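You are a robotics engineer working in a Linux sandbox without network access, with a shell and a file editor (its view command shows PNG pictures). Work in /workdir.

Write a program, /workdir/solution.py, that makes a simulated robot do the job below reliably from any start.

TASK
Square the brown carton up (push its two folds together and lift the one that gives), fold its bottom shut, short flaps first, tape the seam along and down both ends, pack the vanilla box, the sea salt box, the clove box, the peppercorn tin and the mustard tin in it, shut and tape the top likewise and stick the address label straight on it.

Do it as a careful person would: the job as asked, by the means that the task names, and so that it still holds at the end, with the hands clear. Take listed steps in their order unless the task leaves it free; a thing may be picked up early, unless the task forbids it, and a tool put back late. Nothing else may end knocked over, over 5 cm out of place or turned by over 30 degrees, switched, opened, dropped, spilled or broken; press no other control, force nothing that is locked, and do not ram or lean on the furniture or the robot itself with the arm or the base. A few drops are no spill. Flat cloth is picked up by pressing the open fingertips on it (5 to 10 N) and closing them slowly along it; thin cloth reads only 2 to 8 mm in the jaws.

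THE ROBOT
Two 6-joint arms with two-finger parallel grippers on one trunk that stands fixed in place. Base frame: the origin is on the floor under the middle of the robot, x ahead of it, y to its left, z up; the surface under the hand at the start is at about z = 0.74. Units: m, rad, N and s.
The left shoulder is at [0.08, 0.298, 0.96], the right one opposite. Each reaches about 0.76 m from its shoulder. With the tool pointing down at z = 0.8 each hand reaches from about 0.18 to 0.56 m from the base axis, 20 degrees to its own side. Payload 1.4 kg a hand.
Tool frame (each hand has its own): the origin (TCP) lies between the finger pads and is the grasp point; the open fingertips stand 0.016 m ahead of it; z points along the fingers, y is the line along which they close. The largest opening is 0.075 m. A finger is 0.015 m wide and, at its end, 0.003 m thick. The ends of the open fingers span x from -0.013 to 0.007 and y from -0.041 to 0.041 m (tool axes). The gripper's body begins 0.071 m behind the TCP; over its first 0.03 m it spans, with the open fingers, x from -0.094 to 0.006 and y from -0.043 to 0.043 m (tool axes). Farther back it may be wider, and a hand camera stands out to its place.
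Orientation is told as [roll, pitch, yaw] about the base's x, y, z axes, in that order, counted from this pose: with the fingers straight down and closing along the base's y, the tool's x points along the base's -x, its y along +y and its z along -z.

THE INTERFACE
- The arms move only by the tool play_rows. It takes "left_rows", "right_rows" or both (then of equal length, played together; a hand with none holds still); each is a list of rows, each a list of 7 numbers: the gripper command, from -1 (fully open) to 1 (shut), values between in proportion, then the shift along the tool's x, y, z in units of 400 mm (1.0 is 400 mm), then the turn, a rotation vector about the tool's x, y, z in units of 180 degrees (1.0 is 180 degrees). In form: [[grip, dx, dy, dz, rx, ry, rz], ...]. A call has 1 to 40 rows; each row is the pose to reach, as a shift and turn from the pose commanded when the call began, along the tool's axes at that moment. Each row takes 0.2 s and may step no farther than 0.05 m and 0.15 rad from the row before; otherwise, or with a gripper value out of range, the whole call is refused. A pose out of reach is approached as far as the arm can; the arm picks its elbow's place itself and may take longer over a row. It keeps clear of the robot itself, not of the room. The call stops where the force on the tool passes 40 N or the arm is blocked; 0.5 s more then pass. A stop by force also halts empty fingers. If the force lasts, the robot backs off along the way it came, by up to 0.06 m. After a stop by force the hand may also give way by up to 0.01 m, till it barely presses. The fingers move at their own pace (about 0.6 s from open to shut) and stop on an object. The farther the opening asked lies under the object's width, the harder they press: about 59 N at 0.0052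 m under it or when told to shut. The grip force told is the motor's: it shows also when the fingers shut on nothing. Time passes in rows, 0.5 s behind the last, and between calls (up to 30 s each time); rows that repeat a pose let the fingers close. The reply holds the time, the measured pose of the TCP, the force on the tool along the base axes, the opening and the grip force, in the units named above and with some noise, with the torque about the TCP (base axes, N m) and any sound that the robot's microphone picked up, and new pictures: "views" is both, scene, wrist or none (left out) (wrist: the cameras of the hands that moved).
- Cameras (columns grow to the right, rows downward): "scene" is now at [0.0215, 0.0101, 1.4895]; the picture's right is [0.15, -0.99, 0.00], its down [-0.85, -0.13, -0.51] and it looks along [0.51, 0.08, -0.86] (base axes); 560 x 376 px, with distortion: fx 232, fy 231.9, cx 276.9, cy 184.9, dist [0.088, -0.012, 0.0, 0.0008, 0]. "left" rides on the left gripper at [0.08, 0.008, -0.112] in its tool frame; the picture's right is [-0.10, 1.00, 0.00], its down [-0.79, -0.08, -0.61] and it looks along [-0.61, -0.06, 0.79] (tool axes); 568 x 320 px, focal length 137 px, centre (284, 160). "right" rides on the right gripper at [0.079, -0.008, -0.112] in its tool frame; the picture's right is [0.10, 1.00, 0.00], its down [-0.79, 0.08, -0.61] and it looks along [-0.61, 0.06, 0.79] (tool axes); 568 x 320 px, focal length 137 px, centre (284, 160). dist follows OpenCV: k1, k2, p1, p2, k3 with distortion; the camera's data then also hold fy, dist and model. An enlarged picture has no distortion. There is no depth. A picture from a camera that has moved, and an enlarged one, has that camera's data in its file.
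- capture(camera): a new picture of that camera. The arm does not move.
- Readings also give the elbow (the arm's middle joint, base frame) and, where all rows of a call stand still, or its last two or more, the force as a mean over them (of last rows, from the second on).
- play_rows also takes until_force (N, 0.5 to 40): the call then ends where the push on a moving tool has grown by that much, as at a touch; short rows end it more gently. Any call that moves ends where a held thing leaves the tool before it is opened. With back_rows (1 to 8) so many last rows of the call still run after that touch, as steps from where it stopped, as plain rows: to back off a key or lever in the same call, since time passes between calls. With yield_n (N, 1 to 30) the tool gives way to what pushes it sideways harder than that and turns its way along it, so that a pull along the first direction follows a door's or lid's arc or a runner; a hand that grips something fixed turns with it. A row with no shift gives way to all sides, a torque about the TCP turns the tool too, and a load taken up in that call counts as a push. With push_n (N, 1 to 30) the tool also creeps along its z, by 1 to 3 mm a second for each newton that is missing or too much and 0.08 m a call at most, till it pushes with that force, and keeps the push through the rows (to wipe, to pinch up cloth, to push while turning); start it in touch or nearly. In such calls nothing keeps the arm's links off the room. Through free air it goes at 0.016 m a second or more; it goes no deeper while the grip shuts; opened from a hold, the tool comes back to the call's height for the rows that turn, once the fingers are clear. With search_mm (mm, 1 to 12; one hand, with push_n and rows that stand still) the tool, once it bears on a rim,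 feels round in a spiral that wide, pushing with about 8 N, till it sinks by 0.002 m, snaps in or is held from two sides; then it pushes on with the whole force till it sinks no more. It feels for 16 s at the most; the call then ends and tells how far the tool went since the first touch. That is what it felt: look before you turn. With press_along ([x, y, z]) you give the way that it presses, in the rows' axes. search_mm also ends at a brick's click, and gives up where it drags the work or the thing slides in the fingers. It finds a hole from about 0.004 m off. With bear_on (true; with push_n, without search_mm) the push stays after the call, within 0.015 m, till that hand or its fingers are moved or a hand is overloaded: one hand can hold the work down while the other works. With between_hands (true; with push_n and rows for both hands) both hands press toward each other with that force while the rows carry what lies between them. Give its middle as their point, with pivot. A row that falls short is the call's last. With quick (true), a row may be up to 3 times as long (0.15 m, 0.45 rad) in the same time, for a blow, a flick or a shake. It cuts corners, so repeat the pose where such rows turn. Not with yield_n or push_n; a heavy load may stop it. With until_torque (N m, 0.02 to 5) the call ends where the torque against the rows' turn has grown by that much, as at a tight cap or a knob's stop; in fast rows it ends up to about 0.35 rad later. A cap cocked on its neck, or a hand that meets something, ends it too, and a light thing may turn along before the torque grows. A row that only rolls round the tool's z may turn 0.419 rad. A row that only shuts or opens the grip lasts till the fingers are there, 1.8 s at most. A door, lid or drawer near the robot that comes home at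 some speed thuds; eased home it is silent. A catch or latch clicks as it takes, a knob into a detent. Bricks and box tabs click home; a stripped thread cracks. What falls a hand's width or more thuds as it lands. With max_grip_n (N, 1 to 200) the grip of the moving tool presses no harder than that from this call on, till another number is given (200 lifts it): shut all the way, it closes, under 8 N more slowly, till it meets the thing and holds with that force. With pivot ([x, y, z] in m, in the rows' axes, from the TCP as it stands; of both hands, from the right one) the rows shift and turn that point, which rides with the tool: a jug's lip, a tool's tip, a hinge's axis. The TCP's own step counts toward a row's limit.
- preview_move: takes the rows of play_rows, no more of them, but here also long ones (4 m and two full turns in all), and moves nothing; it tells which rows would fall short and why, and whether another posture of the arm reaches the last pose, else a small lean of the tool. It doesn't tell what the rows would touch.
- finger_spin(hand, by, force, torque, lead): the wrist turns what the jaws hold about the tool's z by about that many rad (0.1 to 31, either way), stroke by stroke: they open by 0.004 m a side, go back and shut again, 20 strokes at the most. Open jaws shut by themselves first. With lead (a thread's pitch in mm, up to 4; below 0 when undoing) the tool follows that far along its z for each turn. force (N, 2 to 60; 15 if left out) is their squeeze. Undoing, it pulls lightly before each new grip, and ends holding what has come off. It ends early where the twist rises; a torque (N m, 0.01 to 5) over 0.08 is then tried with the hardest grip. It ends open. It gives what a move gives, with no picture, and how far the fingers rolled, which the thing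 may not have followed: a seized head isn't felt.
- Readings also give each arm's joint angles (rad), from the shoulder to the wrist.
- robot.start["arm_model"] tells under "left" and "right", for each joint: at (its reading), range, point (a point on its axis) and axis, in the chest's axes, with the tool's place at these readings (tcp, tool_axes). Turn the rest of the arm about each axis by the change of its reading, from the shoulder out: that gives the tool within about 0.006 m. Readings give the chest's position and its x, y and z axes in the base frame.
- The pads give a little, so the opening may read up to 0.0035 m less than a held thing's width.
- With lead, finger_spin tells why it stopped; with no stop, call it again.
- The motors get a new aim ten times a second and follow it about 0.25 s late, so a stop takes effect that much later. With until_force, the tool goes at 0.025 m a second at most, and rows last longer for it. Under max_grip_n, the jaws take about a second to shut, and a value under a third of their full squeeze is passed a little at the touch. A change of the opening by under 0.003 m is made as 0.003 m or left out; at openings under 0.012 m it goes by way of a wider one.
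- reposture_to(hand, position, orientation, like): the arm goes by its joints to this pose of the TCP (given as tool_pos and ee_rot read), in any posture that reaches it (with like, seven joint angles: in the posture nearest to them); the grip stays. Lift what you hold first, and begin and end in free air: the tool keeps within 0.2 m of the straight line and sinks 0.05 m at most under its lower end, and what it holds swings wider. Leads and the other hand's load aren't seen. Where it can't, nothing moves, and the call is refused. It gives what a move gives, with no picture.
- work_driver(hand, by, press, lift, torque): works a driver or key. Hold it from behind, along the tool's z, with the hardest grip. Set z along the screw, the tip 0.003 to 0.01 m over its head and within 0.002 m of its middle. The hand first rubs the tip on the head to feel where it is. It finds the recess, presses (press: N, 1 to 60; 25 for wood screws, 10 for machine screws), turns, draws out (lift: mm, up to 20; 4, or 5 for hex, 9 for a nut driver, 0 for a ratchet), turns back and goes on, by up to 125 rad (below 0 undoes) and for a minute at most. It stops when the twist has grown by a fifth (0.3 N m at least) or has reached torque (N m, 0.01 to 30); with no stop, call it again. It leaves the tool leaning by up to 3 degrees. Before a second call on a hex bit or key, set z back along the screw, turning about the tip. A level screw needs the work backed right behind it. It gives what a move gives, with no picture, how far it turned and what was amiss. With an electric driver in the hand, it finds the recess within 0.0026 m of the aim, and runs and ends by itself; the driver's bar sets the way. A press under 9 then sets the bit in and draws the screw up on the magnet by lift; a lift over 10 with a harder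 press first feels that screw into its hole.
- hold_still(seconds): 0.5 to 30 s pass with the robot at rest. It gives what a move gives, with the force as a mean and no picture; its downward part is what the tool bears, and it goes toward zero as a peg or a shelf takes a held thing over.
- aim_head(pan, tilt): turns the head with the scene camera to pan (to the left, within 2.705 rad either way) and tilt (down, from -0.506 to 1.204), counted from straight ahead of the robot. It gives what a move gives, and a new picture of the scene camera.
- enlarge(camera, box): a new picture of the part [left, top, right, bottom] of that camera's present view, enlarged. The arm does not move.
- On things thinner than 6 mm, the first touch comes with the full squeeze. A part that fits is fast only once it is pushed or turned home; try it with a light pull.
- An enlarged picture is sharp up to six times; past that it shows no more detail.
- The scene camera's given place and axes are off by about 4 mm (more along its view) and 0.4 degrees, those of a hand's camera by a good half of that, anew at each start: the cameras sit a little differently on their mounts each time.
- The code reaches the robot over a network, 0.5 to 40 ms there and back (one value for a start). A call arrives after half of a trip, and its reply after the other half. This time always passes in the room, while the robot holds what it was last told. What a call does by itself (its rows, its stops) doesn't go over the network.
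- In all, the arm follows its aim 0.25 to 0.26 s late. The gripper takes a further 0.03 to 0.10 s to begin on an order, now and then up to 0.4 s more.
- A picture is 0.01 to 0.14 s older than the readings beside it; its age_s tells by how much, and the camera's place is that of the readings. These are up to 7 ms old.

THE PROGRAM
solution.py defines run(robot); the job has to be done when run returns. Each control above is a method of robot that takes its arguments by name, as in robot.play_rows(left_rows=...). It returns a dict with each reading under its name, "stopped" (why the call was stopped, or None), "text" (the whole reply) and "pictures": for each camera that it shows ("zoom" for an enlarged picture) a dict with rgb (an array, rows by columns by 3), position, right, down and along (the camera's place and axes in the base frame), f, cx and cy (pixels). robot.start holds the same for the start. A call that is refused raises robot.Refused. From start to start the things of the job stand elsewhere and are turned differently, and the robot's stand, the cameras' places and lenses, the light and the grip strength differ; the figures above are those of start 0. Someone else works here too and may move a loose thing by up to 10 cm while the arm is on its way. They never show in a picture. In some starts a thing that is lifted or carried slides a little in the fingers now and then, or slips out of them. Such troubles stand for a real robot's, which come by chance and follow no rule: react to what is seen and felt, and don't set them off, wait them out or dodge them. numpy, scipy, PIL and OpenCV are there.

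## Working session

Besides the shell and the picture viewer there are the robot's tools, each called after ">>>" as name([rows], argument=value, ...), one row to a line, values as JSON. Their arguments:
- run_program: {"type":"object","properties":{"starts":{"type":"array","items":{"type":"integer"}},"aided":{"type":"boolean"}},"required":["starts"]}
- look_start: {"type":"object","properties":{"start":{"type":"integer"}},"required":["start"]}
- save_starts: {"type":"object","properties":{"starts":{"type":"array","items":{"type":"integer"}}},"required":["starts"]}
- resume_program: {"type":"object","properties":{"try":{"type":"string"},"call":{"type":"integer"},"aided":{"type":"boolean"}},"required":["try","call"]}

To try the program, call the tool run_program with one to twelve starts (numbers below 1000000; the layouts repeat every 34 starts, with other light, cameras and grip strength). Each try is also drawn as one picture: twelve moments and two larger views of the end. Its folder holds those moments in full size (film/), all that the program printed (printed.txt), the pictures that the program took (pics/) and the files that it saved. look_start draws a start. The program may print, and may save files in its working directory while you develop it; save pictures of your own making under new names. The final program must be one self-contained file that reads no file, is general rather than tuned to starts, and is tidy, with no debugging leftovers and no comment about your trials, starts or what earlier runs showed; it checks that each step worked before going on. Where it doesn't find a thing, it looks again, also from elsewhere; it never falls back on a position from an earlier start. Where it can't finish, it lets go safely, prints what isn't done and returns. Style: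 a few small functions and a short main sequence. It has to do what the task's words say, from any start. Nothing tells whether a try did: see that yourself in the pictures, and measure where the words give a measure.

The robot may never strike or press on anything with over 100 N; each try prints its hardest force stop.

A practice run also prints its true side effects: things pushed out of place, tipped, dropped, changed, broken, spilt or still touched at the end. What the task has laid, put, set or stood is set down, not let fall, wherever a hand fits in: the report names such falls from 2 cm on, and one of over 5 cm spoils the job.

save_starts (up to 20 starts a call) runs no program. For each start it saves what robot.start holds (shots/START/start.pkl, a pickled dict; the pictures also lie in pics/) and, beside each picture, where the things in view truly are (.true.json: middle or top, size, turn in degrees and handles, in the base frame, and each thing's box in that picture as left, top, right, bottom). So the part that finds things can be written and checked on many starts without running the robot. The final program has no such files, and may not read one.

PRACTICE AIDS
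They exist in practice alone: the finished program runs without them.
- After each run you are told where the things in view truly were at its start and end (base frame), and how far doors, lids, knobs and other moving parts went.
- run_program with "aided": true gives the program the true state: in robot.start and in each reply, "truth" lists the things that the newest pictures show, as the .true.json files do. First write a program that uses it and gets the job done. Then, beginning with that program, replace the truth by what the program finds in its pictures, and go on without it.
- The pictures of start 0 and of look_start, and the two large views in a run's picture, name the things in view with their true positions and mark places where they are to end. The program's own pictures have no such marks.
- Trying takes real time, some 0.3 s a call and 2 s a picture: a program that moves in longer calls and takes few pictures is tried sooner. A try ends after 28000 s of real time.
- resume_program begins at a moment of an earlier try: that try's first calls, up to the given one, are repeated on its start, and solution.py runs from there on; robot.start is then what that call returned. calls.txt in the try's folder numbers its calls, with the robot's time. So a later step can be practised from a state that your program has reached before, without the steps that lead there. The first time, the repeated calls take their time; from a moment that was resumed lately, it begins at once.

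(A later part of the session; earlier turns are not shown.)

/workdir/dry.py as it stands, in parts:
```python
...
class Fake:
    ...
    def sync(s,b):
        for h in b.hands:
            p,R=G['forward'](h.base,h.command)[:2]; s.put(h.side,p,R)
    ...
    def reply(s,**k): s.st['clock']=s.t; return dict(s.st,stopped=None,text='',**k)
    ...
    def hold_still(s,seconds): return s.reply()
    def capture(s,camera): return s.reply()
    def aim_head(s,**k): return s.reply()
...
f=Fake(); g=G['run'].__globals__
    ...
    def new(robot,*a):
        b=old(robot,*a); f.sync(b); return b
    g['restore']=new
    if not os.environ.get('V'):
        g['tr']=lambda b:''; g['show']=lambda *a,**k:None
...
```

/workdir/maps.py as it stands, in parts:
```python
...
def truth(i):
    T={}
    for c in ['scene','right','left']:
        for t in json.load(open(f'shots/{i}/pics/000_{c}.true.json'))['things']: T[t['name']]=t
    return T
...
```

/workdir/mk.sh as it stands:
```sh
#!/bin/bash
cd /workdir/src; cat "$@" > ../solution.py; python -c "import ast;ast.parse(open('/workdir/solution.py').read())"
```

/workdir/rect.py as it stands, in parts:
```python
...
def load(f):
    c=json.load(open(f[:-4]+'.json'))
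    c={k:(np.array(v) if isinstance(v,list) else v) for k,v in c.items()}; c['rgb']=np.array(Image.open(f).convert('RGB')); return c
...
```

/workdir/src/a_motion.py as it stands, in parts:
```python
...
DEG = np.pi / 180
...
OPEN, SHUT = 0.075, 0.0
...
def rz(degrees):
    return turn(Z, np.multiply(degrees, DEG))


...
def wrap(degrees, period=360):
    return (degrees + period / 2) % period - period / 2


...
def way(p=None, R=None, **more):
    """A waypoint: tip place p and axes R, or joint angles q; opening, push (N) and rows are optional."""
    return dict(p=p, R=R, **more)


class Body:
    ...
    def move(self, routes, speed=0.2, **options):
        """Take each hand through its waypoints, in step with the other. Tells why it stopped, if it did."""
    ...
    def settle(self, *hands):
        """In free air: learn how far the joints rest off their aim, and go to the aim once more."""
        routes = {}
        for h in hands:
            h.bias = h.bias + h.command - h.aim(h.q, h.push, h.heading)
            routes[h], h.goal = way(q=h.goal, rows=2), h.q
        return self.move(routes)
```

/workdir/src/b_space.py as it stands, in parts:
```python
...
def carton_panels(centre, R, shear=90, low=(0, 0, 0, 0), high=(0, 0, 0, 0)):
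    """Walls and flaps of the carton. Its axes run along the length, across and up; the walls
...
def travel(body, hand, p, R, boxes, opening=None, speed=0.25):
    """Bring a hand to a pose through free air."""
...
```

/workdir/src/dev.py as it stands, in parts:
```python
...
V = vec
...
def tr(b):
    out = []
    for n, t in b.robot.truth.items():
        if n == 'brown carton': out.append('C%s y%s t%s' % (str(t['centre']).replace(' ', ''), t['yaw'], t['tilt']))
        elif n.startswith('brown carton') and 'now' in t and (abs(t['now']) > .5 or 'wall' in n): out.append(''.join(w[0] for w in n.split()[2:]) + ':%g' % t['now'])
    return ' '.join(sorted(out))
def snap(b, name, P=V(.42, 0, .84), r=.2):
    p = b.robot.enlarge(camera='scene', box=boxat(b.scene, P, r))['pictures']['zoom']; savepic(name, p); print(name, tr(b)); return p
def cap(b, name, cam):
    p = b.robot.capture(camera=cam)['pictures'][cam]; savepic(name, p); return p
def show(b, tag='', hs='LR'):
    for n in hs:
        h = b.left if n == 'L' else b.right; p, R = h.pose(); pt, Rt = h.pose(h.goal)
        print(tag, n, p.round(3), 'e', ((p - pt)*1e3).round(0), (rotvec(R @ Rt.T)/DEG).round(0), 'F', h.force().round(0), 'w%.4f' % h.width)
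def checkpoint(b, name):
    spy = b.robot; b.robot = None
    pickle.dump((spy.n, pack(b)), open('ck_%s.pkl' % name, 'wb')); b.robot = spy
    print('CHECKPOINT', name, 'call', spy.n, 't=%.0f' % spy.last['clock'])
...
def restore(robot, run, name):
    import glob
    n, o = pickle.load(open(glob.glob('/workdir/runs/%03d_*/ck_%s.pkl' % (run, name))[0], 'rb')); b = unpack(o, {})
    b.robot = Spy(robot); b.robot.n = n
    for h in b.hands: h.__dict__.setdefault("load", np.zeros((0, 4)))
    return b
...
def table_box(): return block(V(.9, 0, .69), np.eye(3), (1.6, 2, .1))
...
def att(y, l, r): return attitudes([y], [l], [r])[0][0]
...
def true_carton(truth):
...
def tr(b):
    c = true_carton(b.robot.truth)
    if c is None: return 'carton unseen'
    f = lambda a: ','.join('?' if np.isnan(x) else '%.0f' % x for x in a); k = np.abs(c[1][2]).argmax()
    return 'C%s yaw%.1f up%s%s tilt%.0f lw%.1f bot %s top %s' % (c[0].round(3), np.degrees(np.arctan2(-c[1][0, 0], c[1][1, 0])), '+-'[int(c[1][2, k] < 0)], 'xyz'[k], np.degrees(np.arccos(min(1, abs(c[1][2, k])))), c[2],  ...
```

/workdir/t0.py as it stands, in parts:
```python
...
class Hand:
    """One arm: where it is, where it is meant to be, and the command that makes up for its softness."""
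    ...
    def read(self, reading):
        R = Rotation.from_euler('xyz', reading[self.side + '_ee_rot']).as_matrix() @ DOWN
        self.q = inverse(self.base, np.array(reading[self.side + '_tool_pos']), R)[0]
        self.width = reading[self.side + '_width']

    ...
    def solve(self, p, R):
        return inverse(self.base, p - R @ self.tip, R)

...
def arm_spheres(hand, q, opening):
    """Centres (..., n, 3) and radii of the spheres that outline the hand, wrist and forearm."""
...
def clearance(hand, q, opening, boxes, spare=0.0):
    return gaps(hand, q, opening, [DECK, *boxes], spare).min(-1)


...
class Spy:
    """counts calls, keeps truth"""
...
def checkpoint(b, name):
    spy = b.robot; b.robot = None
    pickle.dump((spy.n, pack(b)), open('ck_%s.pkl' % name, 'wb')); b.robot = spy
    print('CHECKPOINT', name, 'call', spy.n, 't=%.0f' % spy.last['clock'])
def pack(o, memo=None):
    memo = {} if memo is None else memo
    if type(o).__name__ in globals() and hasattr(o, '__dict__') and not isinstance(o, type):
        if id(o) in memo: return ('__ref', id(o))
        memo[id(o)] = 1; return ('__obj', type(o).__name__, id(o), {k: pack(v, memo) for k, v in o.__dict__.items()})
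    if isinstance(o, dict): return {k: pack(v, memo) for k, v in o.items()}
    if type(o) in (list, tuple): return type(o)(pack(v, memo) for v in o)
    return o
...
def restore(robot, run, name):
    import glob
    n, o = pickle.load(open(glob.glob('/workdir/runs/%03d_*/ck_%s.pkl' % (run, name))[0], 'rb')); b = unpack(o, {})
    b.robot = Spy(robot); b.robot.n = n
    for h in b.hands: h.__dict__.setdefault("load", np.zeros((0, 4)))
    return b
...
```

View /workdir/pics/a.png

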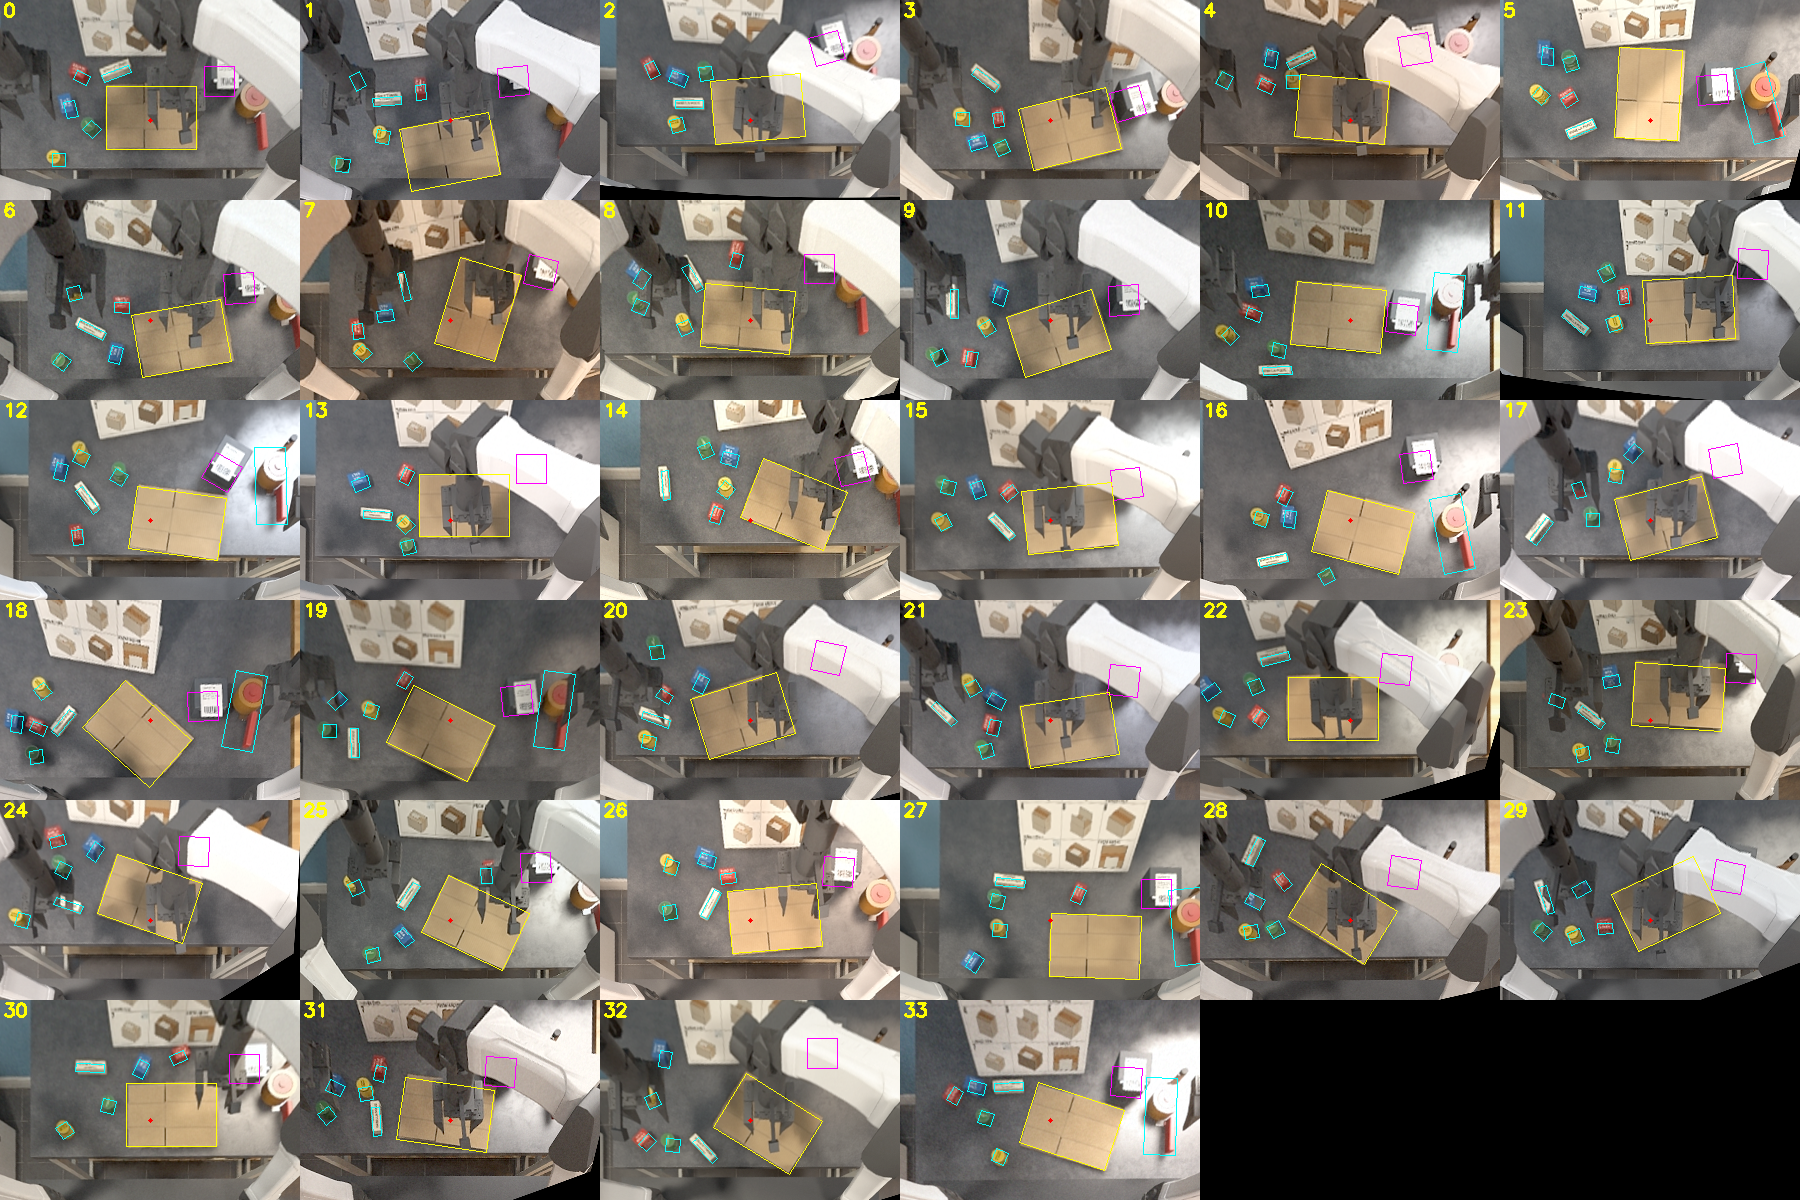

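```bash
cd /workdir; cat > src/x_flap.py <<'E'
def cart(b):
    C, RC, lw, low, high = true_carton(b.robot.truth)
    yaw = np.degrees(np.arctan2(-RC[0, 0], RC[1, 0])); yaw = wrap(yaw, 180)
    return C, rz(yaw), carton_panels(C, RC, 180 - lw, np.nan_to_num(low), np.nan_to_num(high)) + [table_box()]
def short_flaps(b, end=150, lean=45, r=.058, hold=30):
    L, R = b.hands; C, F, P = cart(b)
    def at(h, th, off=.004): return C + F @ V(0, h.sign*(.105 - r*np.sin(th*DEG) + off*np.cos(th*DEG)), .047 + r*np.cos(th*DEG) + off*np.sin(th*DEG))
    for h in b.hands:
        h.tip = V(0, 0, .016); travel(b, h, at(h, 0, .03), F @ att(-90*h.sign, lean, 0), P, .03)
    b.settle(L, R)
    A = lambda h, t: F @ att(-90*h.sign, np.interp(t, [0, 90, 130], [lean, 40, 32]), 0)
    b.move({h: [way(at(h, t), A(h, t)) for t in np.arange(0, end + 1, 5)] for h in b.hands}, .08); print('in', tr(b))
    b.robot.hold_still(seconds=hold)
    b.move({h: [way(at(h, t), A(h, t)) for t in np.arange(end, 69, -10)] + [way(C + F @ V(0, .05*h.sign, .16))] for h in b.hands}, .1); print('  out', tr(b))
def long_flaps(b, r=.058, hold=15):
    L, R = b.hands; C, F, P = cart(b)
    def at(h, th, off=.005): return C + F @ V(-h.sign*(.075 - r*np.sin(th*DEG) + off*np.cos(th*DEG)), h.sign*.025, .0505 + r*np.cos(th*DEG) + off*np.sin(th*DEG))
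    b.move({h: [way(at(h, 0, .03) + .05*Z, F @ att(-90*h.sign, 45, 0), opening=0), way(at(h, 0, .03))] for h in b.hands}); b.settle(L, R)
    b.move({h: [way(at(h, t), push=min(t/10, 3)*(F @ V(h.sign*np.cos(t*DEG), 0, -np.sin(t*DEG)))) for t in np.arange(0, 91, 5)] for h in b.hands}, .08); print('long', tr(b)); show(b)
    b.move({h: way(push=(0, 0, -7)) for h in b.hands}); print('long', tr(b)); show(b)
    snap(b, 'long', C)
    b.robot.hold_still(seconds=hold)
    b.move({h: [way(at(h, t), push=(0, 0, 0)) for t in np.arange(90, 39, -10)] + [way(C + F @ V(0, .09*h.sign, .16))] for h in b.hands}, .1); print('  out', tr(b))
def hold_flaps(b, y=.06, force=15):
    L, R = b.hands; C, F, P = cart(b); L.tip = V(0, 0, .016)
    travel(b, L, C + F @ V(0, y, .125), F @ att(-90, 35, 0), P, .05); b.settle(L)
    b.move({L: [way(C + F @ V(0, y, .056), push=(0, 0, -8)), way(push=(0, 0, -force))]}, .05); print('held', tr(b)); show(b, hs='L')
E
cat > src/x_gun.py <<'E'
GUN_ROLLER = V(.1415, -.0505, 0); GUN_COM = V(.02, -.005, 0)
def gun_truth(b):
    t = next(t for n, t in b.robot.truth.items() if 'gun' in n and 'size' in t)
    return t
def gun_hold(h, ug, Rg):
    """tip = gun origin; Rg = tool axes in the gun frame"""
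    tcp = V(ug, -.0173, -.004); h.tip = Rg.T @ -tcp; h.centre = Rg.T @ (GUN_COM - tcp)
def gun_carry(b, h, ug, Rg, to, yaw, mass=.5, lift=.09):
    t = gun_truth(b); G = rz(t['yaw']); c = V(*t['centre']); gun_hold(h, ug, Rg)
    travel(b, h, c + .08*Z, G @ Rg, cart(b)[2], .06); b.settle(h)
    b.move({h: [way(c), way(opening=0, rows=4)]}, .08); print('w', h.width)
    h.mass = mass; b.move({h: way(c + lift*Z)}, .08); show(b, hs='R'); print(gun_truth(b))
    if to is None: return
    b.move({h: [way(V(*to, .769 + lift), rz(yaw) @ Rg), way(V(*to, .775))]}, .12); print(gun_truth(b))
    h.mass = 0; b.move({h: [way(V(*to, .769), rows=3), way(opening=.06, rows=4), way(V(*to, .85))]}, .1); print(gun_truth(b))
E
cat > src/e7.py <<'E'
def run(robot):
    b = restore(robot, 24, 'up'); L, R = b.hands
    snap(b, 'a0', V(.42, 0, .9))
    short_flaps(b)
    long_flaps(b)
    b.move({R: way((.3, -.2, 1.1), att(0, 30, 0))})
    snap(b, 'a1', V(.42, 0, .9))
    hold_flaps(b)
    cap(b, 'a2', 'scene'); print([t for n, t in b.robot.truth.items() if 'gun' in n or 'tape' in n])
    checkpoint(b, 'held')
E
./mk.sh a_motion.py b_space.py dev.py x_flap.py x_gun.py e7.py
```

```text
(no output)
```

>>> resume_program(try="024_start30", call=33, aided=true)

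```text
start 30: the program crashed; ended at 153 s after 9 calls; force stops 0; side effects: none; picture: runs/026_start30/film.png
truly, at the start (base frame, m): brown carton middle [0.441, -0.007, 0.742], turned -90.0 degrees; vanilla box middle [0.63, 0.241, 0.753], turned 88.0 degrees; brown carton inside top [0.396, -0.007, 0.818], turned -90.0 degrees; sea salt box middle [0.624, 0.038, 0.76], turned -25.0 degrees; clove box middle [0.67, -0.112, 0.758], turned -67.0 degrees; peppercorn tin middle [0.475, 0.169, 0.76], turned 166.0 degrees; mustard tin middle [0.38, 0.342, 0.76], turned 124.0 degrees; address label middle [0.6, -0.375, 0.815], turned -90.0 degrees; brown carton back bottom flap middle [0.352, -0.157, 0.751], turned to 0.0 degrees (shut 90.0, open 0.0); brown carton back wall middle [0.441, -0.157, 0.751], turned to 178.0 degrees (shut 90.0, open 0.0); brown carton back top flap middle [0.529, -0.157, 0.751], turned to 0.0 degrees (shut 90.0, open 0.0); brown carton front bottom flap middle [0.352, -0.007, 0.742], turned to 0.0 degrees (shut 90.0, open 0.0); brown carton left bottom flap middle [0.356, 0.023, 0.748], turned to 0.0 degrees (shut 90.0, open 0.0); brown carton left wall middle [0.441, 0.023, 0.748], turned to 2.0 degrees (shut 90.0, open 0.0); brown carton left top flap middle [0.526, 0.023, 0.748], turned to 0.0 degrees (shut 90.0, open 0.0); label feeder middle [0.626, -0.375, 0.777], turned -90.0 degrees
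truly, at the end (base frame, m): brown carton middle [0.345, -0.004, 0.866], turned -90.0 degrees; vanilla box middle [0.63, 0.241, 0.753], turned 88.0 degrees; brown carton inside top [0.422, -0.003, 0.911], turned -90.0 degrees; sea salt box middle [0.624, 0.038, 0.76], turned -25.0 degrees; clove box middle [0.67, -0.112, 0.758], turned -67.0 degrees; peppercorn tin middle [0.466, 0.419, 0.76], turned 167.0 degrees; mustard tin middle [0.38, 0.342, 0.76], turned 124.0 degrees; address label middle [0.6, -0.375, 0.815], turned -90.0 degrees; brown carton right bottom flap middle [0.422, -0.071, 0.916], turned to 85.8 degrees (shut 90.0, open 0.0); brown carton left bottom flap middle [0.422, 0.066, 0.916], turned to 86.3 degrees (shut 90.0, open 0.0); brown carton front bottom flap middle [0.345, -0.004, 0.955], turned to 0.2 degrees (shut 90.0, open 0.0); brown carton back bottom flap middle [0.499, -0.001, 0.955], turned to 0.0 degrees (shut 90.0, open 0.0); brown carton left wall middle [0.421, 0.105, 0.866], turned to 90.5 degrees (shut 90.0, open 0.0); brown carton right wall middle [0.423, -0.109, 0.866], turned to 90.5 degrees (shut 90.0, open 0.0); brown carton back wall middle [0.499, -0.001, 0.866], turned to 89.5 degrees (shut 90.0, open 0.0); brown carton left top flap middle [0.421, 0.105, 0.782], turned to -0.0 degrees (shut 90.0, open 0.0)
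truly, parts that move: brown carton back bottom flap turns from 90 (shut) to 0 (open) degrees: 0 at the start, 0 to 0 on the way, 0 at the end; brown carton back wall turns from 90 (shut) to 0 (open) degrees: 178 at the start, 89.5 to 178 on the way, 89.5 at the end; brown carton back top flap turns from 90 (shut) to 0 (open) degrees: 0 at the start, 0 to 0 on the way, 0 at the end; brown carton front bottom flap turns from 90 (shut) to 0 (open) degrees: 0 at the start, 0 to 0.2 on the way, 0.2 at the end; brown carton left bottom flap turns from 90 (shut) to 0 (open) degrees: 0 at the start, 0 to 142.5 on the way, 86.3 at the end; brown carton left wall turns from 90 (shut) to 0 (open) degrees: 2 at the start, 2 to 90.5 on the way, 90.5 at the end; brown carton left top flap turns from 90 (shut) to 0 (open) degrees: 0 at the start, 0 to 0 on the way, -0 at the end; brown carton right wall turns from 90 (shut) to 0 (open) degrees: 89.9 at the start, 89.9 to 90.5 on the way, 90.5 at the end
a0 C[ 0.421 -0.001  0.866] yaw0.3 up-z tilt0 lw89.9 bot ?,-0,0,0 top ?,-0,?,0
in C[ 0.422 -0.003  0.866] yaw0.4 up-z tilt0 lw90.5 bot ?,140,0,138 top ?,-0,?,0
  out C[ 0.422 -0.003  0.866] yaw0.5 up-z tilt0 lw90.5 bot 0,86,0,86 top ?,-0,?,?
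Traceback (most recent call last):
  File "solution.py", line 548, in run
    long_flaps(b)
    ~~~~~~~~~~^^^
  File "solution.py", line 519, in long_flaps
    b.move({h: [way(at(h, 0, .03) + .05*Z, F @ att(-90*h.sign, 45, 0), opening=0), way(at(h, 0, .03))] for h in b.hands}); b.settle(L, R)
    ~~~~~~^^^^^^^^^^^^^^^^^^^^^^^^^^^^^^^^^^^^^^^^^^^^^^^^^^^^^^^^^^^^^^^^^^^^^^^^^^^^^^^^^^^^^^^^^^^^^^^^^^^^^^^^^^^^^^^
  File "solution.py", line 190, in move
    states[h] += self.steps(h, states[h][-1], points[h], count)
                 ~~~~~~~~~~^^^^^^^^^^^^^^^^^^^^^^^^^^^^^^^^^^^^
  File "solution.py", line 165, in steps
    raise Failed('the %s hand cannot reach %s' % (hand.side, p1.round(3)))
<run_path>.Failed: the right hand cannot reach [ 0.527 -0.027  1.025]
```

```bash
cd /workdir; cat > t.py <<'E'
from t0 import *
import pickle
st=pickle.load(open('shots/30/start.pkl','rb'))
L,R=Hand('left',st),Hand('right',st)
R.tip=V(0,0,.016)
for cx,cy in ((.42,0),(.47,0),(.47,-.08),(.47,.05)):
 for yaw in (90,75,60):
  print((cx,cy),yaw,[ (lean,'%.2f/%.2f'%(R.solve(V(cx+.1,cy-.025,.975),att(yaw,lean,0))[1],R.solve(V(cx+.1,cy-.025,1.02),att(yaw,lean,0))[1])) for lean in (45,55,65)])
E
python t.py
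python - <<'E'
import re
s=open('/workdir/src/dev.py').read()
s=s.replace("pickle.dump((spy.n, pack(b)), open('ck_%s.pkl' % name, 'wb')); b.robot = spy","b.truth_then = spy.truth; pickle.dump((spy.n, pack(b)), open('ck_%s.pkl' % name, 'wb')); b.robot = spy")
s=s.replace("b.robot = Spy(robot); b.robot.n = n","b.robot = Spy(robot); b.robot.n = n\n    if hasattr(b, 'truth_then'): b.robot.truth = b.truth_then")
open('/workdir/src/dev.py','w').write(s)
s=open('/workdir/dry.py').read()
s=s.replace("b=old(robot,*a); f.sync(b); return b","b=old(robot,*a); f.sync(b)\n        if hasattr(b,'truth_then'): f.st['truth']=list(b.truth_then.values())\n        return b")
s=s.replace("def capture(s,camera): return s.reply()","def capture(s,camera): return s.reply(pictures=st['pictures'])")
open('/workdir/dry.py','w').write(s)
E
```

```text
(0.42, 0) 90 [(45, '0.10/-0.45'), (55, '0.49/0.10'), (65, '0.47/0.47')]
(0.42, 0) 75 [(45, '0.63/0.33'), (55, '0.80/0.73'), (65, '0.67/0.67')]
(0.42, 0) 60 [(45, '0.86/0.64'), (55, '1.02/0.98'), (65, '0.93/0.93')]
(0.47, 0) 90 [(45, '-0.95/-1.50'), (55, '-0.45/-0.95'), (65, '0.08/-0.37')]
(0.47, 0) 75 [(45, '-0.16/-0.62'), (55, '0.52/0.15'), (65, '0.64/0.64')]
(0.47, 0) 60 [(45, '0.46/0.00'), (55, '0.84/0.65'), (65, '0.89/0.89')]
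(0.47, -0.08) 90 [(45, '-0.73/-1.28'), (55, '-0.41/-0.92'), (65, '-0.16/-0.58')]
(0.47, -0.08) 75 [(45, '0.18/-0.35'), (55, '0.60/0.29'), (65, '0.53/0.53')]
(0.47, -0.08) 60 [(45, '0.65/0.36'), (55, '0.87/0.76'), (65, '0.75/0.75')]
(0.47, 0.05) 90 [(45, '-1.24/-1.78'), (55, '-0.63/-1.13'), (65, '-0.01/-0.44')]
(0.47, 0.05) 75 [(45, '-0.42/-0.94'), (55, '0.37/-0.16'), (65, '0.72/0.56')]
(0.47, 0.05) 60 [(45, '0.15/-0.37'), (55, '0.71/0.49'), (65, '0.98/0.87')]
```

```bash
cd /workdir; python - <<'E'
s=open('/workdir/src/x_flap.py').read()
s=s.replace("F @ att(-90*h.sign, 45, 0), opening=0), way(at(h, 0, .03))]","F @ att(-65*h.sign, 52, 0), opening=0), way(at(h, 0, .03))]")
s=s.replace("travel(b, L, C + F @ V(0, y, .125), F @ att(-90, 35, 0), P, .05)","travel(b, L, C + F @ V(0, y, .12), F @ att(-85, 40, 0), P, .05)")
s=s.replace("def cart(b):\n","def cart(b):\n    if os.environ.get('DRYC'): C = V(*eval(os.environ['DRYC'])); return C, np.eye(3), [table_box()]\n")
open('/workdir/src/x_flap.py','w').write(s)
E
cat > src/e7.py <<'E'
def run(robot):
    b = restore(robot, 24, 'up'); L, R = b.hands
    snap(b, 'a0', V(.42, 0, .9))
    short_flaps(b)
    long_flaps(b)
    b.move({R: way((.3, -.2, 1.05), att(0, 30, 0))})
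    snap(b, 'a1', V(.42, 0, .9))
    checkpoint(b, 'long')
    hold_flaps(b)
    cap(b, 'a2', 'scene'); print([t for n, t in b.robot.truth.items() if 'gun' in n or 'tape' in n])
    checkpoint(b, 'held')
E
./mk.sh a_motion.py b_space.py dev.py x_flap.py x_gun.py e7.py; DRYC="(.42,0,.866)" python dry.py 30 | tail -3
```

```text
[]
CHECKPOINT held call 55 t=50
DRY OK t=50
```

>>> resume_program(try="024_start30", call=33, aided=true)

```text
start 30: the program crashed; ended at 183 s after 18 calls; force stops 0; side effects: none; picture: runs/027_start30/film.png
truly, at the start (base frame, m): brown carton middle [0.441, -0.007, 0.742], turned -90.0 degrees; vanilla box middle [0.63, 0.241, 0.753], turned 88.0 degrees; brown carton inside top [0.396, -0.007, 0.818], turned -90.0 degrees; sea salt box middle [0.624, 0.038, 0.76], turned -25.0 degrees; clove box middle [0.67, -0.112, 0.758], turned -67.0 degrees; peppercorn tin middle [0.475, 0.169, 0.76], turned 166.0 degrees; mustard tin middle [0.38, 0.342, 0.76], turned 124.0 degrees; address label middle [0.6, -0.375, 0.815], turned -90.0 degrees; brown carton back bottom flap middle [0.352, -0.157, 0.751], turned to 0.0 degrees (shut 90.0, open 0.0); brown carton back wall middle [0.441, -0.157, 0.751], turned to 178.0 degrees (shut 90.0, open 0.0); brown carton back top flap middle [0.529, -0.157, 0.751], turned to 0.0 degrees (shut 90.0, open 0.0); brown carton front bottom flap middle [0.352, -0.007, 0.742], turned to 0.0 degrees (shut 90.0, open 0.0); brown carton left bottom flap middle [0.356, 0.023, 0.748], turned to 0.0 degrees (shut 90.0, open 0.0); brown carton left wall middle [0.441, 0.023, 0.748], turned to 2.0 degrees (shut 90.0, open 0.0); brown carton left top flap middle [0.526, 0.023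, 0.748], turned to 0.0 degrees (shut 90.0, open 0.0); label feeder middle [0.626, -0.375, 0.777], turned -90.0 degrees
truly, at the end (base frame, m): brown carton middle [0.396, 0.013, 0.866], turned -114.0 degrees; vanilla box middle [0.63, 0.241, 0.753], turned 88.0 degrees; brown carton inside top [0.465, -0.019, 0.911], turned -114.0 degrees; sea salt box middle [0.624, 0.038, 0.76], turned -25.0 degrees; clove box middle [0.67, -0.112, 0.758], turned -67.0 degrees; peppercorn tin middle [0.466, 0.419, 0.76], turned 167.0 degrees; mustard tin middle [0.38, 0.342, 0.76], turned 124.0 degrees; address label middle [0.6, -0.375, 0.815], turned -90.0 degrees; brown carton front bottom flap middle [0.402, 0.01, 0.955], turned to 10.8 degrees (shut 90.0, open 0.0); brown carton left bottom flap middle [0.497, 0.046, 0.914], turned to 88.8 degrees (shut 90.0, open 0.0); brown carton back bottom flap middle [0.51, -0.032, 0.94], turned to 53.0 degrees (shut 90.0, open 0.0); brown carton left wall middle [0.511, 0.081, 0.866], turned to 92.4 degrees (shut 90.0, open 0.0); brown carton right bottom flap middle [0.437, -0.078, 0.915], turned to 87.6 degrees (shut 90.0, open 0.0); brown carton right wall middle [0.423, -0.113, 0.866], turned to 92.4 degrees (shut 90.0, open 0.0); brown carton back wall middle [0.538, -0.045, 0.866], turned to 87.6 degrees (shut 90.0, open 0.0); brown carton front top flap middle [0.395, 0.013, 0.778], turned to -1.2 degrees (shut 90.0, open 0.0)
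truly, parts that move: brown carton back bottom flap turns from 90 (shut) to 0 (open) degrees: 0 at the start, 0 to 90.3 on the way, 53 at the end; brown carton back wall turns from 90 (shut) to 0 (open) degrees: 178 at the start, 87.6 to 178 on the way, 87.6 at the end; brown carton back top flap turns from 90 (shut) to 0 (open) degrees: 0 at the start, 0 to 1.1 on the way, 1.1 at the end; brown carton front bottom flap turns from 90 (shut) to 0 (open) degrees: 0 at the start, 0 to 18.1 on the way, 10.8 at the end; brown carton left bottom flap turns from 90 (shut) to 0 (open) degrees: 0 at the start, 0 to 142 on the way, 88.8 at the end; brown carton left wall turns from 90 (shut) to 0 (open) degrees: 2 at the start, 2 to 92.4 on the way, 92.4 at the end; brown carton left top flap turns from 90 (shut) to 0 (open) degrees: 0 at the start, 0 to 0 on the way, -0 at the end; brown carton right wall turns from 90 (shut) to 0 (open) degrees: 89.9 at the start, 89.8 to 92.4 on the way, 92.4 at the end
a0 C[ 0.421 -0.001  0.866] yaw0.3 up-z tilt0 lw89.9 bot ?,-0,0,0 top ?,-0,?,0
in C[ 0.422 -0.001  0.866] yaw0.5 up-z tilt0 lw89.9 bot ?,140,0,138 top ?,-0,?,0
  out C[ 0.422 -0.001  0.866] yaw0.4 up-z tilt0 lw89.9 bot 0,86,0,86 top ?,?,?,0
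long C[ 0.441 -0.011  0.866] yaw-11.7 up-z tilt0 lw91.7 bot 16,88,54,86 top -2,?,?,?
 L [0.366 0.021 0.91 ] e [-38.  -2. -12.] [-0.  8. -4.] F [ 7. -2. -6.] w0.0000
 R [ 0.476 -0.03   0.956] e [38. -4. 34.] [ 1. -9. -3.] F [-1.  5. -9.] w0.0000
long C[ 0.446 -0.011  0.866] yaw-13.8 up-z tilt0 lw91.8 bot 18,90,90,90 top -3,?,?,?
 L [0.371 0.029 0.899] e [-34.   5. -23.] [ 2.  8. -2.] F [ 4. -1. -7.] w0.0000
 R [ 0.451 -0.028  0.928] e [12. -2.  6.] [-0. -3. -1.] F [-0.  2. -9.] w0.0000
long C[ 0.446 -0.011  0.866] yaw-13.8 up-z tilt0 lw91.8 bot 18,90,90,90 top -3,?,?,?
  out C[ 0.466 -0.019  0.866] yaw-24.5 up-z tilt0 lw92.4 bot 11,89,53,88 top ?,?,?,0
a1 C[ 0.466 -0.019  0.866] yaw-24.5 up-z tilt0 lw92.4 bot 11,89,53,88 top -1,?,?,?
CHECKPOINT long call 51 t=183
Traceback (most recent call last):
  File "solution.py", line 554, in run
    hold_flaps(b)
    ~~~~~~~~~~^^^
  File "solution.py", line 529, in hold_flaps
    travel(b, L, C + F @ V(0, y, .12), F @ att(-85, 40, 0), P, .05); b.settle(L)
    ~~~~~~^^^^^^^^^^^^^^^^^^^^^^^^^^^^^^^^^^^^^^^^^^^^^^^^^^^^^^^^^
  File "solution.py", line 367, in travel
    raise Failed('the %s hand cannot reach %s' % (hand.side, np.round(p, 3)))
<run_path>.Failed: the left hand cannot reach [0.49  0.036 0.986]
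```

View /workdir/runs/027_start30/long.png

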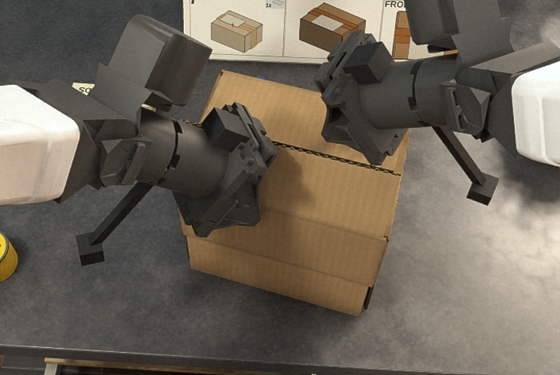

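```bash
cd /workdir; python - <<'E'
s=open('/workdir/src/x_flap.py').read()
a=s.index('def long_flaps'); e=s.index('def hold_flaps')
s=s[:a]+'''def long_flaps(b, hold=15, lean=58):
    L, R = b.hands; C, F, P = cart(b)
    def at(h, th, off=None):
        r = np.interp(th, [0, 45, 90], [.06, .064, .058]); off = np.interp(th, [0, 45, 90], [.014, .004, .002]) if off is None else off
        return C + F @ V(-h.sign*(.075 - r*np.sin(th*DEG) + off*np.cos(th*DEG)), h.sign*np.interp(th, [0, 40, 90], [-.02, -.003, .012]), .0505 + r*np.cos(th*DEG) + off*np.sin(th*DEG))
    A = {L: F @ att(-100, lean, 0), R: F @ att(80, lean, 0)}
    b.move({h: [way(C + F @ V(0, .06*h.sign, .16), A[h], opening=0), way(at(h, 0, .035) + .045*Z), way(at(h, 0, .035))] for h in b.hands}); b.settle(L, R)
    for seg in ((0, 30), (35, 60), (65, 90)):
        b.move({h: [way(at(h, t), push=min(t/15, 3)*(F @ V(h.sign*np.cos(t*DEG), 0, -np.sin(t*DEG)))) for t in np.arange(seg[0], seg[1] + 1, 5)] for h in b.hands}, .08); print('long', tr(b)); show(b)
    b.move({h: way(push=(0, 0, -7)) for h in b.hands}); print('long', tr(b)); show(b)
    snap(b, 'long', C)
    b.robot.hold_still(seconds=hold)
    b.move({h: [way(at(h, t), push=(0, 0, 0)) for t in np.arange(90, 49, -10)] + [way(C + F @ V(-.02*h.sign, .09*h.sign, .15))] for h in b.hands}, .1); print('  out', tr(b))
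'''+s[e:]
s=s.replace("att(-85, 40, 0), P, .05)","att(-80, 45, 0), P, .05)")
open('/workdir/src/x_flap.py','w').write(s)
E
cat > src/e7.py <<'E'
def run(robot):
    b = restore(robot, 24, 'up'); L, R = b.hands
    snap(b, 'a0', V(.42, 0, .9))
    short_flaps(b)
    checkpoint(b, 'short')
    long_flaps(b)
    b.move({R: way((.3, -.2, 1.05), att(0, 30, 0))})
    snap(b, 'a1', V(.42, 0, .9))
    checkpoint(b, 'long')
    hold_flaps(b)
    cap(b, 'a2', 'scene'); print([t for n, t in b.robot.truth.items() if 'gun' in n or 'tape' in n])
    checkpoint(b, 'held')
E
./mk.sh a_motion.py b_space.py dev.py x_flap.py x_gun.py e7.py; DRYC="(.42,0,.866)" python dry.py 30 | tail -3
```

```text
[]
CHECKPOINT held call 57 t=52
DRY OK t=52
```

>>> resume_program(try="024_start30", call=33, aided=true)

```text
start 30: the program ran to its end; ended at 190 s after 24 calls; force stops 0; side effects: pc carton left bottom is still touched; pc carton front bottom is still touched; picture: runs/028_start30/film.png
truly, at the start (base frame, m): brown carton middle [0.441, -0.007, 0.742], turned -90.0 degrees; vanilla box middle [0.63, 0.241, 0.753], turned 88.0 degrees; brown carton inside top [0.396, -0.007, 0.818], turned -90.0 degrees; sea salt box middle [0.624, 0.038, 0.76], turned -25.0 degrees; clove box middle [0.67, -0.112, 0.758], turned -67.0 degrees; peppercorn tin middle [0.475, 0.169, 0.76], turned 166.0 degrees; mustard tin middle [0.38, 0.342, 0.76], turned 124.0 degrees; address label middle [0.6, -0.375, 0.815], turned -90.0 degrees; brown carton back bottom flap middle [0.352, -0.157, 0.751], turned to 0.0 degrees (shut 90.0, open 0.0); brown carton back wall middle [0.441, -0.157, 0.751], turned to 178.0 degrees (shut 90.0, open 0.0); brown carton back top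 flap middle [0.529, -0.157, 0.751], turned to 0.0 degrees (shut 90.0, open 0.0); brown carton front bottom flap middle [0.352, -0.007, 0.742], turned to 0.0 degrees (shut 90.0, open 0.0); brown carton left bottom flap middle [0.356, 0.023, 0.748], turned to 0.0 degrees (shut 90.0, open 0.0); brown carton left wall middle [0.441, 0.023, 0.748], turned to 2.0 degrees (shut 90.0, open 0.0); brown carton left top flap middle [0.526, 0.023, 0.748], turned to 0.0 degrees (shut 90.0, open 0.0); label feeder middle [0.626, -0.375, 0.777], turned -90.0 degrees
truly, at the end (base frame, m): brown carton middle [0.317, 0.038, 0.866], turned -111.0 degrees; vanilla box middle [0.63, 0.241, 0.753], turned 88.0 degrees; brown carton inside top [0.389, 0.01, 0.911], turned -111.0 degrees; sea salt box middle [0.624, 0.038, 0.76], turned -25.0 degrees; clove box middle [0.67, -0.112, 0.758], turned -67.0 degrees; peppercorn tin middle [0.466, 0.419, 0.76], turned 167.0 degrees; mustard tin middle [0.38, 0.342, 0.76], turned 124.0 degrees; address label middle [0.6, -0.375, 0.815], turned -90.0 degrees; brown carton left bottom flap middle [0.411, 0.072, 0.913], turned to 90.1 degrees (shut 90.0, open 0.0); brown carton left wall middle [0.426, 0.107, 0.866], turned to 87.7 degrees (shut 90.0, open 0.0); brown carton front bottom flap middle [0.353, 0.024, 0.917], turned to 90.3 degrees (shut 90.0, open 0.0); brown carton back bottom flap middle [0.448, -0.018, 0.954], turned to 17.3 degrees (shut 90.0, open 0.0); brown carton back wall middle [0.458, -0.023, 0.866], turned to 92.3 degrees (shut 90.0, open 0.0); brown carton right bottom flap middle [0.364, -0.057, 0.913], turned to 90.1 degrees (shut 90.0, open 0.0); brown carton left top flap middle [0.426, 0.107, 0.781], turned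 to -0.0 degrees (shut 90.0, open 0.0); brown carton front top flap middle [0.318, 0.037, 0.778], turned to 1.4 degrees (shut 90.0, open 0.0)
truly, parts that move: brown carton back bottom flap turns from 90 (shut) to 0 (open) degrees: 0 at the start, 0 to 33.6 on the way, 17.3 at the end; brown carton back wall turns from 90 (shut) to 0 (open) degrees: 178 at the start, 89.2 to 178 on the way, 92.3 at the end; brown carton back top flap turns from 90 (shut) to 0 (open) degrees: 0 at the start, 0 to 1.6 on the way, 0.3 at the end; brown carton front bottom flap turns from 90 (shut) to 0 (open) degrees: 0 at the start, 0 to 90.3 on the way, 90.3 at the end; brown carton left bottom flap turns from 90 (shut) to 0 (open) degrees: 0 at the start, 0 to 140.1 on the way, 90.1 at the end; brown carton left wall turns from 90 (shut) to 0 (open) degrees: 2 at the start, 2 to 90.8 on the way, 87.7 at the end; brown carton left top flap turns from 90 (shut) to 0 (open) degrees: 0 at the start, 0 to 0 on the way, -0 at the end; brown carton right wall turns from 90 (shut) to 0 (open) degrees: 89.9 at the start, 87.7 to 90.8 on the way, 87.7 at the end
a0 C[ 0.421 -0.001  0.866] yaw0.3 up-z tilt0 lw89.9 bot ?,-0,0,0 top ?,-0,?,0
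in C[ 0.422 -0.001  0.866] yaw0.3 up-z tilt0 lw89.8 bot ?,138,0,139 top ?,-0,?,0
  out C[ 0.421 -0.001  0.866] yaw0.2 up-z tilt0 lw89.8 bot 0,85,0,86 top ?,?,?,0
CHECKPOINT short call 42 t=153
long C[ 0.423 -0.004  0.866] yaw-20.4 up-z tilt0 lw90.8 bot 17,85,16,86 top 0,?,?,?
 L [ 0.357 -0.003  0.971] e [-15.   5.  -4.] [1. 4. 0.] F [4. 0. 1.] w0.0000
 R [0.491 0.003 0.98 ] e [20. -3.  5.] [ 0. -4. -2.] F [-4. -0. -2.] w0.0000
long C[ 0.424 -0.004  0.866] yaw-20.7 up-z tilt0 lw89.2 bot 28,85,26,86 top 0,?,?,?
 L [ 0.367 -0.003  0.965] e [-31.  -5.  14.] [-3.  7. -2.] F [ 7. -0. -6.] w0.0000
 R [ 0.479 -0.002  0.975] e [35.  1. 24.] [ 2. -9. -2.] F [-6. -1. -5.] w0.0000
long C[ 0.425 -0.005  0.866] yaw-20.9 up-z tilt0 lw89.3 bot 65,88,33,88 top -0,?,?,?
 L [ 0.38  -0.005  0.943] e [-24. -16.  24.] [-6.  4. -3.] F [ 4.  1. -8.] w0.0000
 R [ 0.48  -0.012  0.959] e [41.  1. 40.] [  2. -11.  -2.] F [-3.  2. -8.] w0.0000
long C[ 0.424 -0.004  0.866] yaw-20.8 up-z tilt0 lw89.3 bot 90,90,33,90 top 0,?,?,?
 L [0.402 0.009 0.927] e [-3. -2.  8.] [-2.  1. -1.] F [  1.  -1. -10.] w0.0000
 R [ 0.478 -0.012  0.957] e [40.  1. 38.] [  2. -11.  -2.] F [ -2.   3. -12.] w0.0000
long C[ 0.424 -0.004  0.866] yaw-20.8 up-z tilt0 lw89.3 bot 90,90,33,90 top 0,?,?,?
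  out C[0.386 0.011 0.866] yaw-20.7 up-z tilt0 lw87.7 bot 53,89,17,88 top ?,-0,?,?
a1 C[0.386 0.011 0.866] yaw-20.7 up-z tilt0 lw87.7 bot 53,89,17,88 top 2,-0,?,?
CHECKPOINT long call 53 t=185
held C[0.389 0.01  0.866] yaw-20.9 up-z tilt0 lw87.7 bot 90,90,17,90 top 1,-0,0,?
 L [0.403 0.073 0.922] e [-4.  6. -1.] [2. 2. 1.] F [  0.  -3. -18.] w0.0504
[]
CHECKPOINT held call 57 t=190
```

View /workdir/runs/028_start30/long.png

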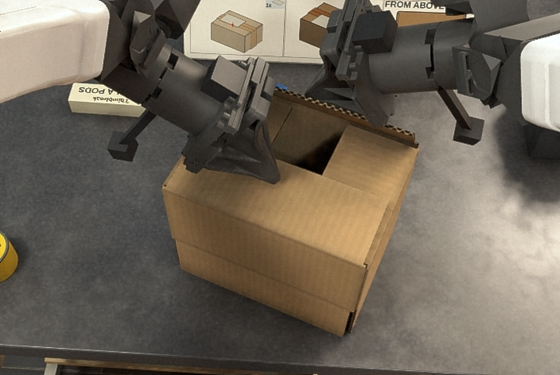

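```bash
cd /workdir; cat > t.py <<'E'
from t0 import *
import pickle
st=pickle.load(open('shots/30/start.pkl','rb'))
L,R=Hand('left',st),Hand('right',st)
L.tip=R.tip=V(0,0,.016)
RC=np.array([[0,1,0],[1,0,0],[0,0,-1.]])
for cx,cy in ((.42,0),(.47,0),(.47,-.08),(.45,.05)):
 for top in (.9165,.845):
  out=[]
  for lean in (40,50,60):
    P=[V(cx-.11,cy,top+.065),V(cx-.04,cy,top+.05),V(cx-.017,cy,top)]
    q,m=L.solve(np.array(P),att(0,lean,0)); out.append('%d: %.2f %.3f'%(lean,m.min(),clearance(L,q,.075,[table_box()]).min()))
  print((cx,cy),top,out)
# mutual clearance at the end
for lean in (45,50,55,60):
  for yr in (-.0,-.012,-.025):
    R.goal=R.solve(V(.42+.017,yr,.92),att(78,58,0))[0]; R.opening=0
    a,ra=arm_spheres(L,L.solve(V(.42-.017,0,.92),att(0,lean,0))[0],.075); c,rc=arm_spheres(R,R.goal,0)
    print(lean,yr,(np.linalg.norm(a[:,None]-c[None],axis=-1)-ra[:,None]-rc[None]).min().round(3),end='; ')
  print()
E
python t.py
```

```text
(0.42, 0) 0.9165 ['40: 0.60 0.094', '50: 0.76 0.076', '60: 0.59 0.063']
(0.42, 0) 0.845 ['40: 0.88 0.044', '50: 0.77 0.018', '60: 0.59 -0.008']
(0.47, 0) 0.9165 ['40: 0.66 0.123', '50: 0.83 0.097', '60: 0.67 0.072']
(0.47, 0) 0.845 ['40: 0.94 0.059', '50: 0.83 0.036', '60: 0.67 0.022']
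(0.47, -0.08) 0.9165 ['40: 0.47 0.123', '50: 0.69 0.097', '60: 0.62 0.072']
(0.47, -0.08) 0.845 ['40: 0.75 0.059', '50: 0.78 0.036', '60: 0.62 0.022']
(0.45, 0.05) 0.9165 ['40: 0.72 0.118', '50: 0.85 0.091', '60: 0.69 0.065']
(0.45, 0.05) 0.845 ['40: 1.00 0.049', '50: 0.85 0.023', '60: 0.69 0.003']
45 -0.0 -0.016; 45 -0.012 -0.01; 45 -0.025 -0.003; 
50 -0.0 -0.011; 50 -0.012 -0.008; 50 -0.025 -0.006; 
55 -0.0 -0.004; 55 -0.012 -0.002; 55 -0.025 -0.001; 
60 -0.0 0.001; 60 -0.012 0.004; 60 -0.025 0.008; 
```

```bash
cd /workdir; cat > t.py <<'E'
from t0 import *
import pickle
st=pickle.load(open('shots/30/start.pkl','rb'))
L,R=Hand('left',st),Hand('right',st)
L.tip=V(.006,0,.016);R.tip=V(0,0,.016)
for lean in (50,55,60):
  for yaw,l2,roll in ((78,58,0),(70,58,0),(60,58,0),(78,58,20),(78,58,-20),(70,65,0)):
    R.goal=R.solve(V(.42+.023,0.005,.92),att(yaw,l2,roll))[0]; R.opening=0
    a,ra=arm_spheres(L,L.solve(V(.42-.023,0,.92),att(0,lean,0))[0],.075); c,rc=arm_spheres(R,R.goal,0)
    print(lean,(yaw,l2,roll),(np.linalg.norm(a[:,None]-c[None],axis=-1)-ra[:,None]-rc[None]).min().round(3),end='; ')
  print()
E
python t.py
```

```text
50 (78, 58, 0) -0.007; 50 (70, 58, 0) -0.013; 50 (60, 58, 0) -0.018; 50 (78, 58, 20) 0.001; 50 (78, 58, -20) -0.012; 50 (70, 65, 0) -0.005; 
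55 (78, 58, 0) -0.002; 55 (70, 58, 0) -0.011; 55 (60, 58, 0) -0.01; 55 (78, 58, 20) 0.005; 55 (78, 58, -20) -0.009; 55 (70, 65, 0) -0.004; 
60 (78, 58, 0) 0.004; 60 (70, 58, 0) -0.005; 60 (60, 58, 0) -0.012; 60 (78, 58, 20) 0.009; 60 (78, 58, -20) -0.006; 60 (70, 65, 0) -0.003; 
```

```bash
cd /workdir; python - <<'E'
s=open('/workdir/src/x_flap.py').read()
a=s.index('def long_flaps'); e=s.index('def hold_flaps')
s=s[:a]+'''def long_flaps(b, hold=20):
    L, R = b.hands; C, F, P = cart(b); L.tip = V(.004, 0, .016)
    def at(h, th, y, off=None):
        r = np.interp(th, [0, 30, 90], [.062, .066, .056])
        if off is None: off = np.interp(th, [0, 45, 90], [.014, .004, .002]) if h is R else .003
        return C + F @ V(-h.sign*(.075 - r*np.sin(th*DEG) + off*np.cos(th*DEG)), y, .0505 + r*np.cos(th*DEG) + off*np.sin(th*DEG))
    def arc(h, a, c, y): return [way(at(h, t, y), push=min(t/15, 3)*(F @ V(h.sign*np.cos(t*DEG), 0, -np.sin(t*DEG)))) for t in np.arange(a, c + 1, 5)]
    A = {L: F @ att(0, 48, 0), R: F @ att(78, 56, 0)}; y = {L: 0, R: .025}
    travel(b, L, at(L, 0, 0, .025), A[L], P, OPEN); travel(b, R, at(R, 0, .025, .035), A[R], P, 0); b.settle(L, R)
    b.move({h: arc(h, 0, 35, y[h]) for h in b.hands}, .08); print('long', tr(b)); show(b)
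    b.move({L: arc(L, 40, 90, 0) + [way(push=(0, 0, -12))]}, .08); print('long', tr(b)); show(b)
    b.move({R: [way(at(R, 20, .025), push=(0, 0, 0)), way(at(R, 0, .025, .025)), way(at(R, 0, -.05, .025))]}, .1); print('long', tr(b))
    b.move({R: arc(R, 0, 90, -.05) + [way(push=(0, 0, -7))]}, .08); print('long', tr(b)); show(b)
    snap(b, 'long', C)
    b.robot.hold_still(seconds=hold)
    b.move({R: [way(at(R, t, -.05), push=(0, 0, 0)) for t in (80, 65, 50)] + [way(C + F @ V(.02, -.14, .14))]}, .1)
    b.move({L: [way(at(L, t, 0), push=(0, 0, 0)) for t in (80, 65, 50)] + [way(C + F @ V(-.05, 0, .14))]}, .1); print('  out', tr(b))
'''+s[e:]
s=s.replace("end=150, lean=45, r=.058, hold=30","end=155, lean=45, r=.058, hold=30").replace("    b.robot.hold_still(seconds=hold)\n    b.move({h: [way(at(h, t), A(h, t)) for t in np.arange(end","    b.robot.hold_still(seconds=hold); b.robot.hold_still(seconds=hold)\n    b.move({h: [way(at(h, t), A(h, t)) for t in np.arange(end")
open('/workdir/src/x_flap.py','w').write(s)
E
sed -i 's/way((.3, -.2, 1.05), att(0, 30, 0))/way((.3, -.12, 1.08), att(20, 50, 0))/' src/e7.py
sed -i 's/    hold_flaps(b)/    b.move({R: way((.33, -.2, 1.1), att(0, 60, 0))}); hold_flaps(b); b.move({R: way((.28, -.45, 1.05), att(-20, 30, 0))}); cap(b, "a3", "right")/; s/cap(b, .a2., .scene.); //' src/e7.py
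./mk.sh a_motion.py b_space.py dev.py x_flap.py x_gun.py e7.py; DRYC="(.42,0,.866)" python dry.py 30 | tail -3
```

```text
[]
CHECKPOINT held call 62 t=68
DRY OK t=68
```

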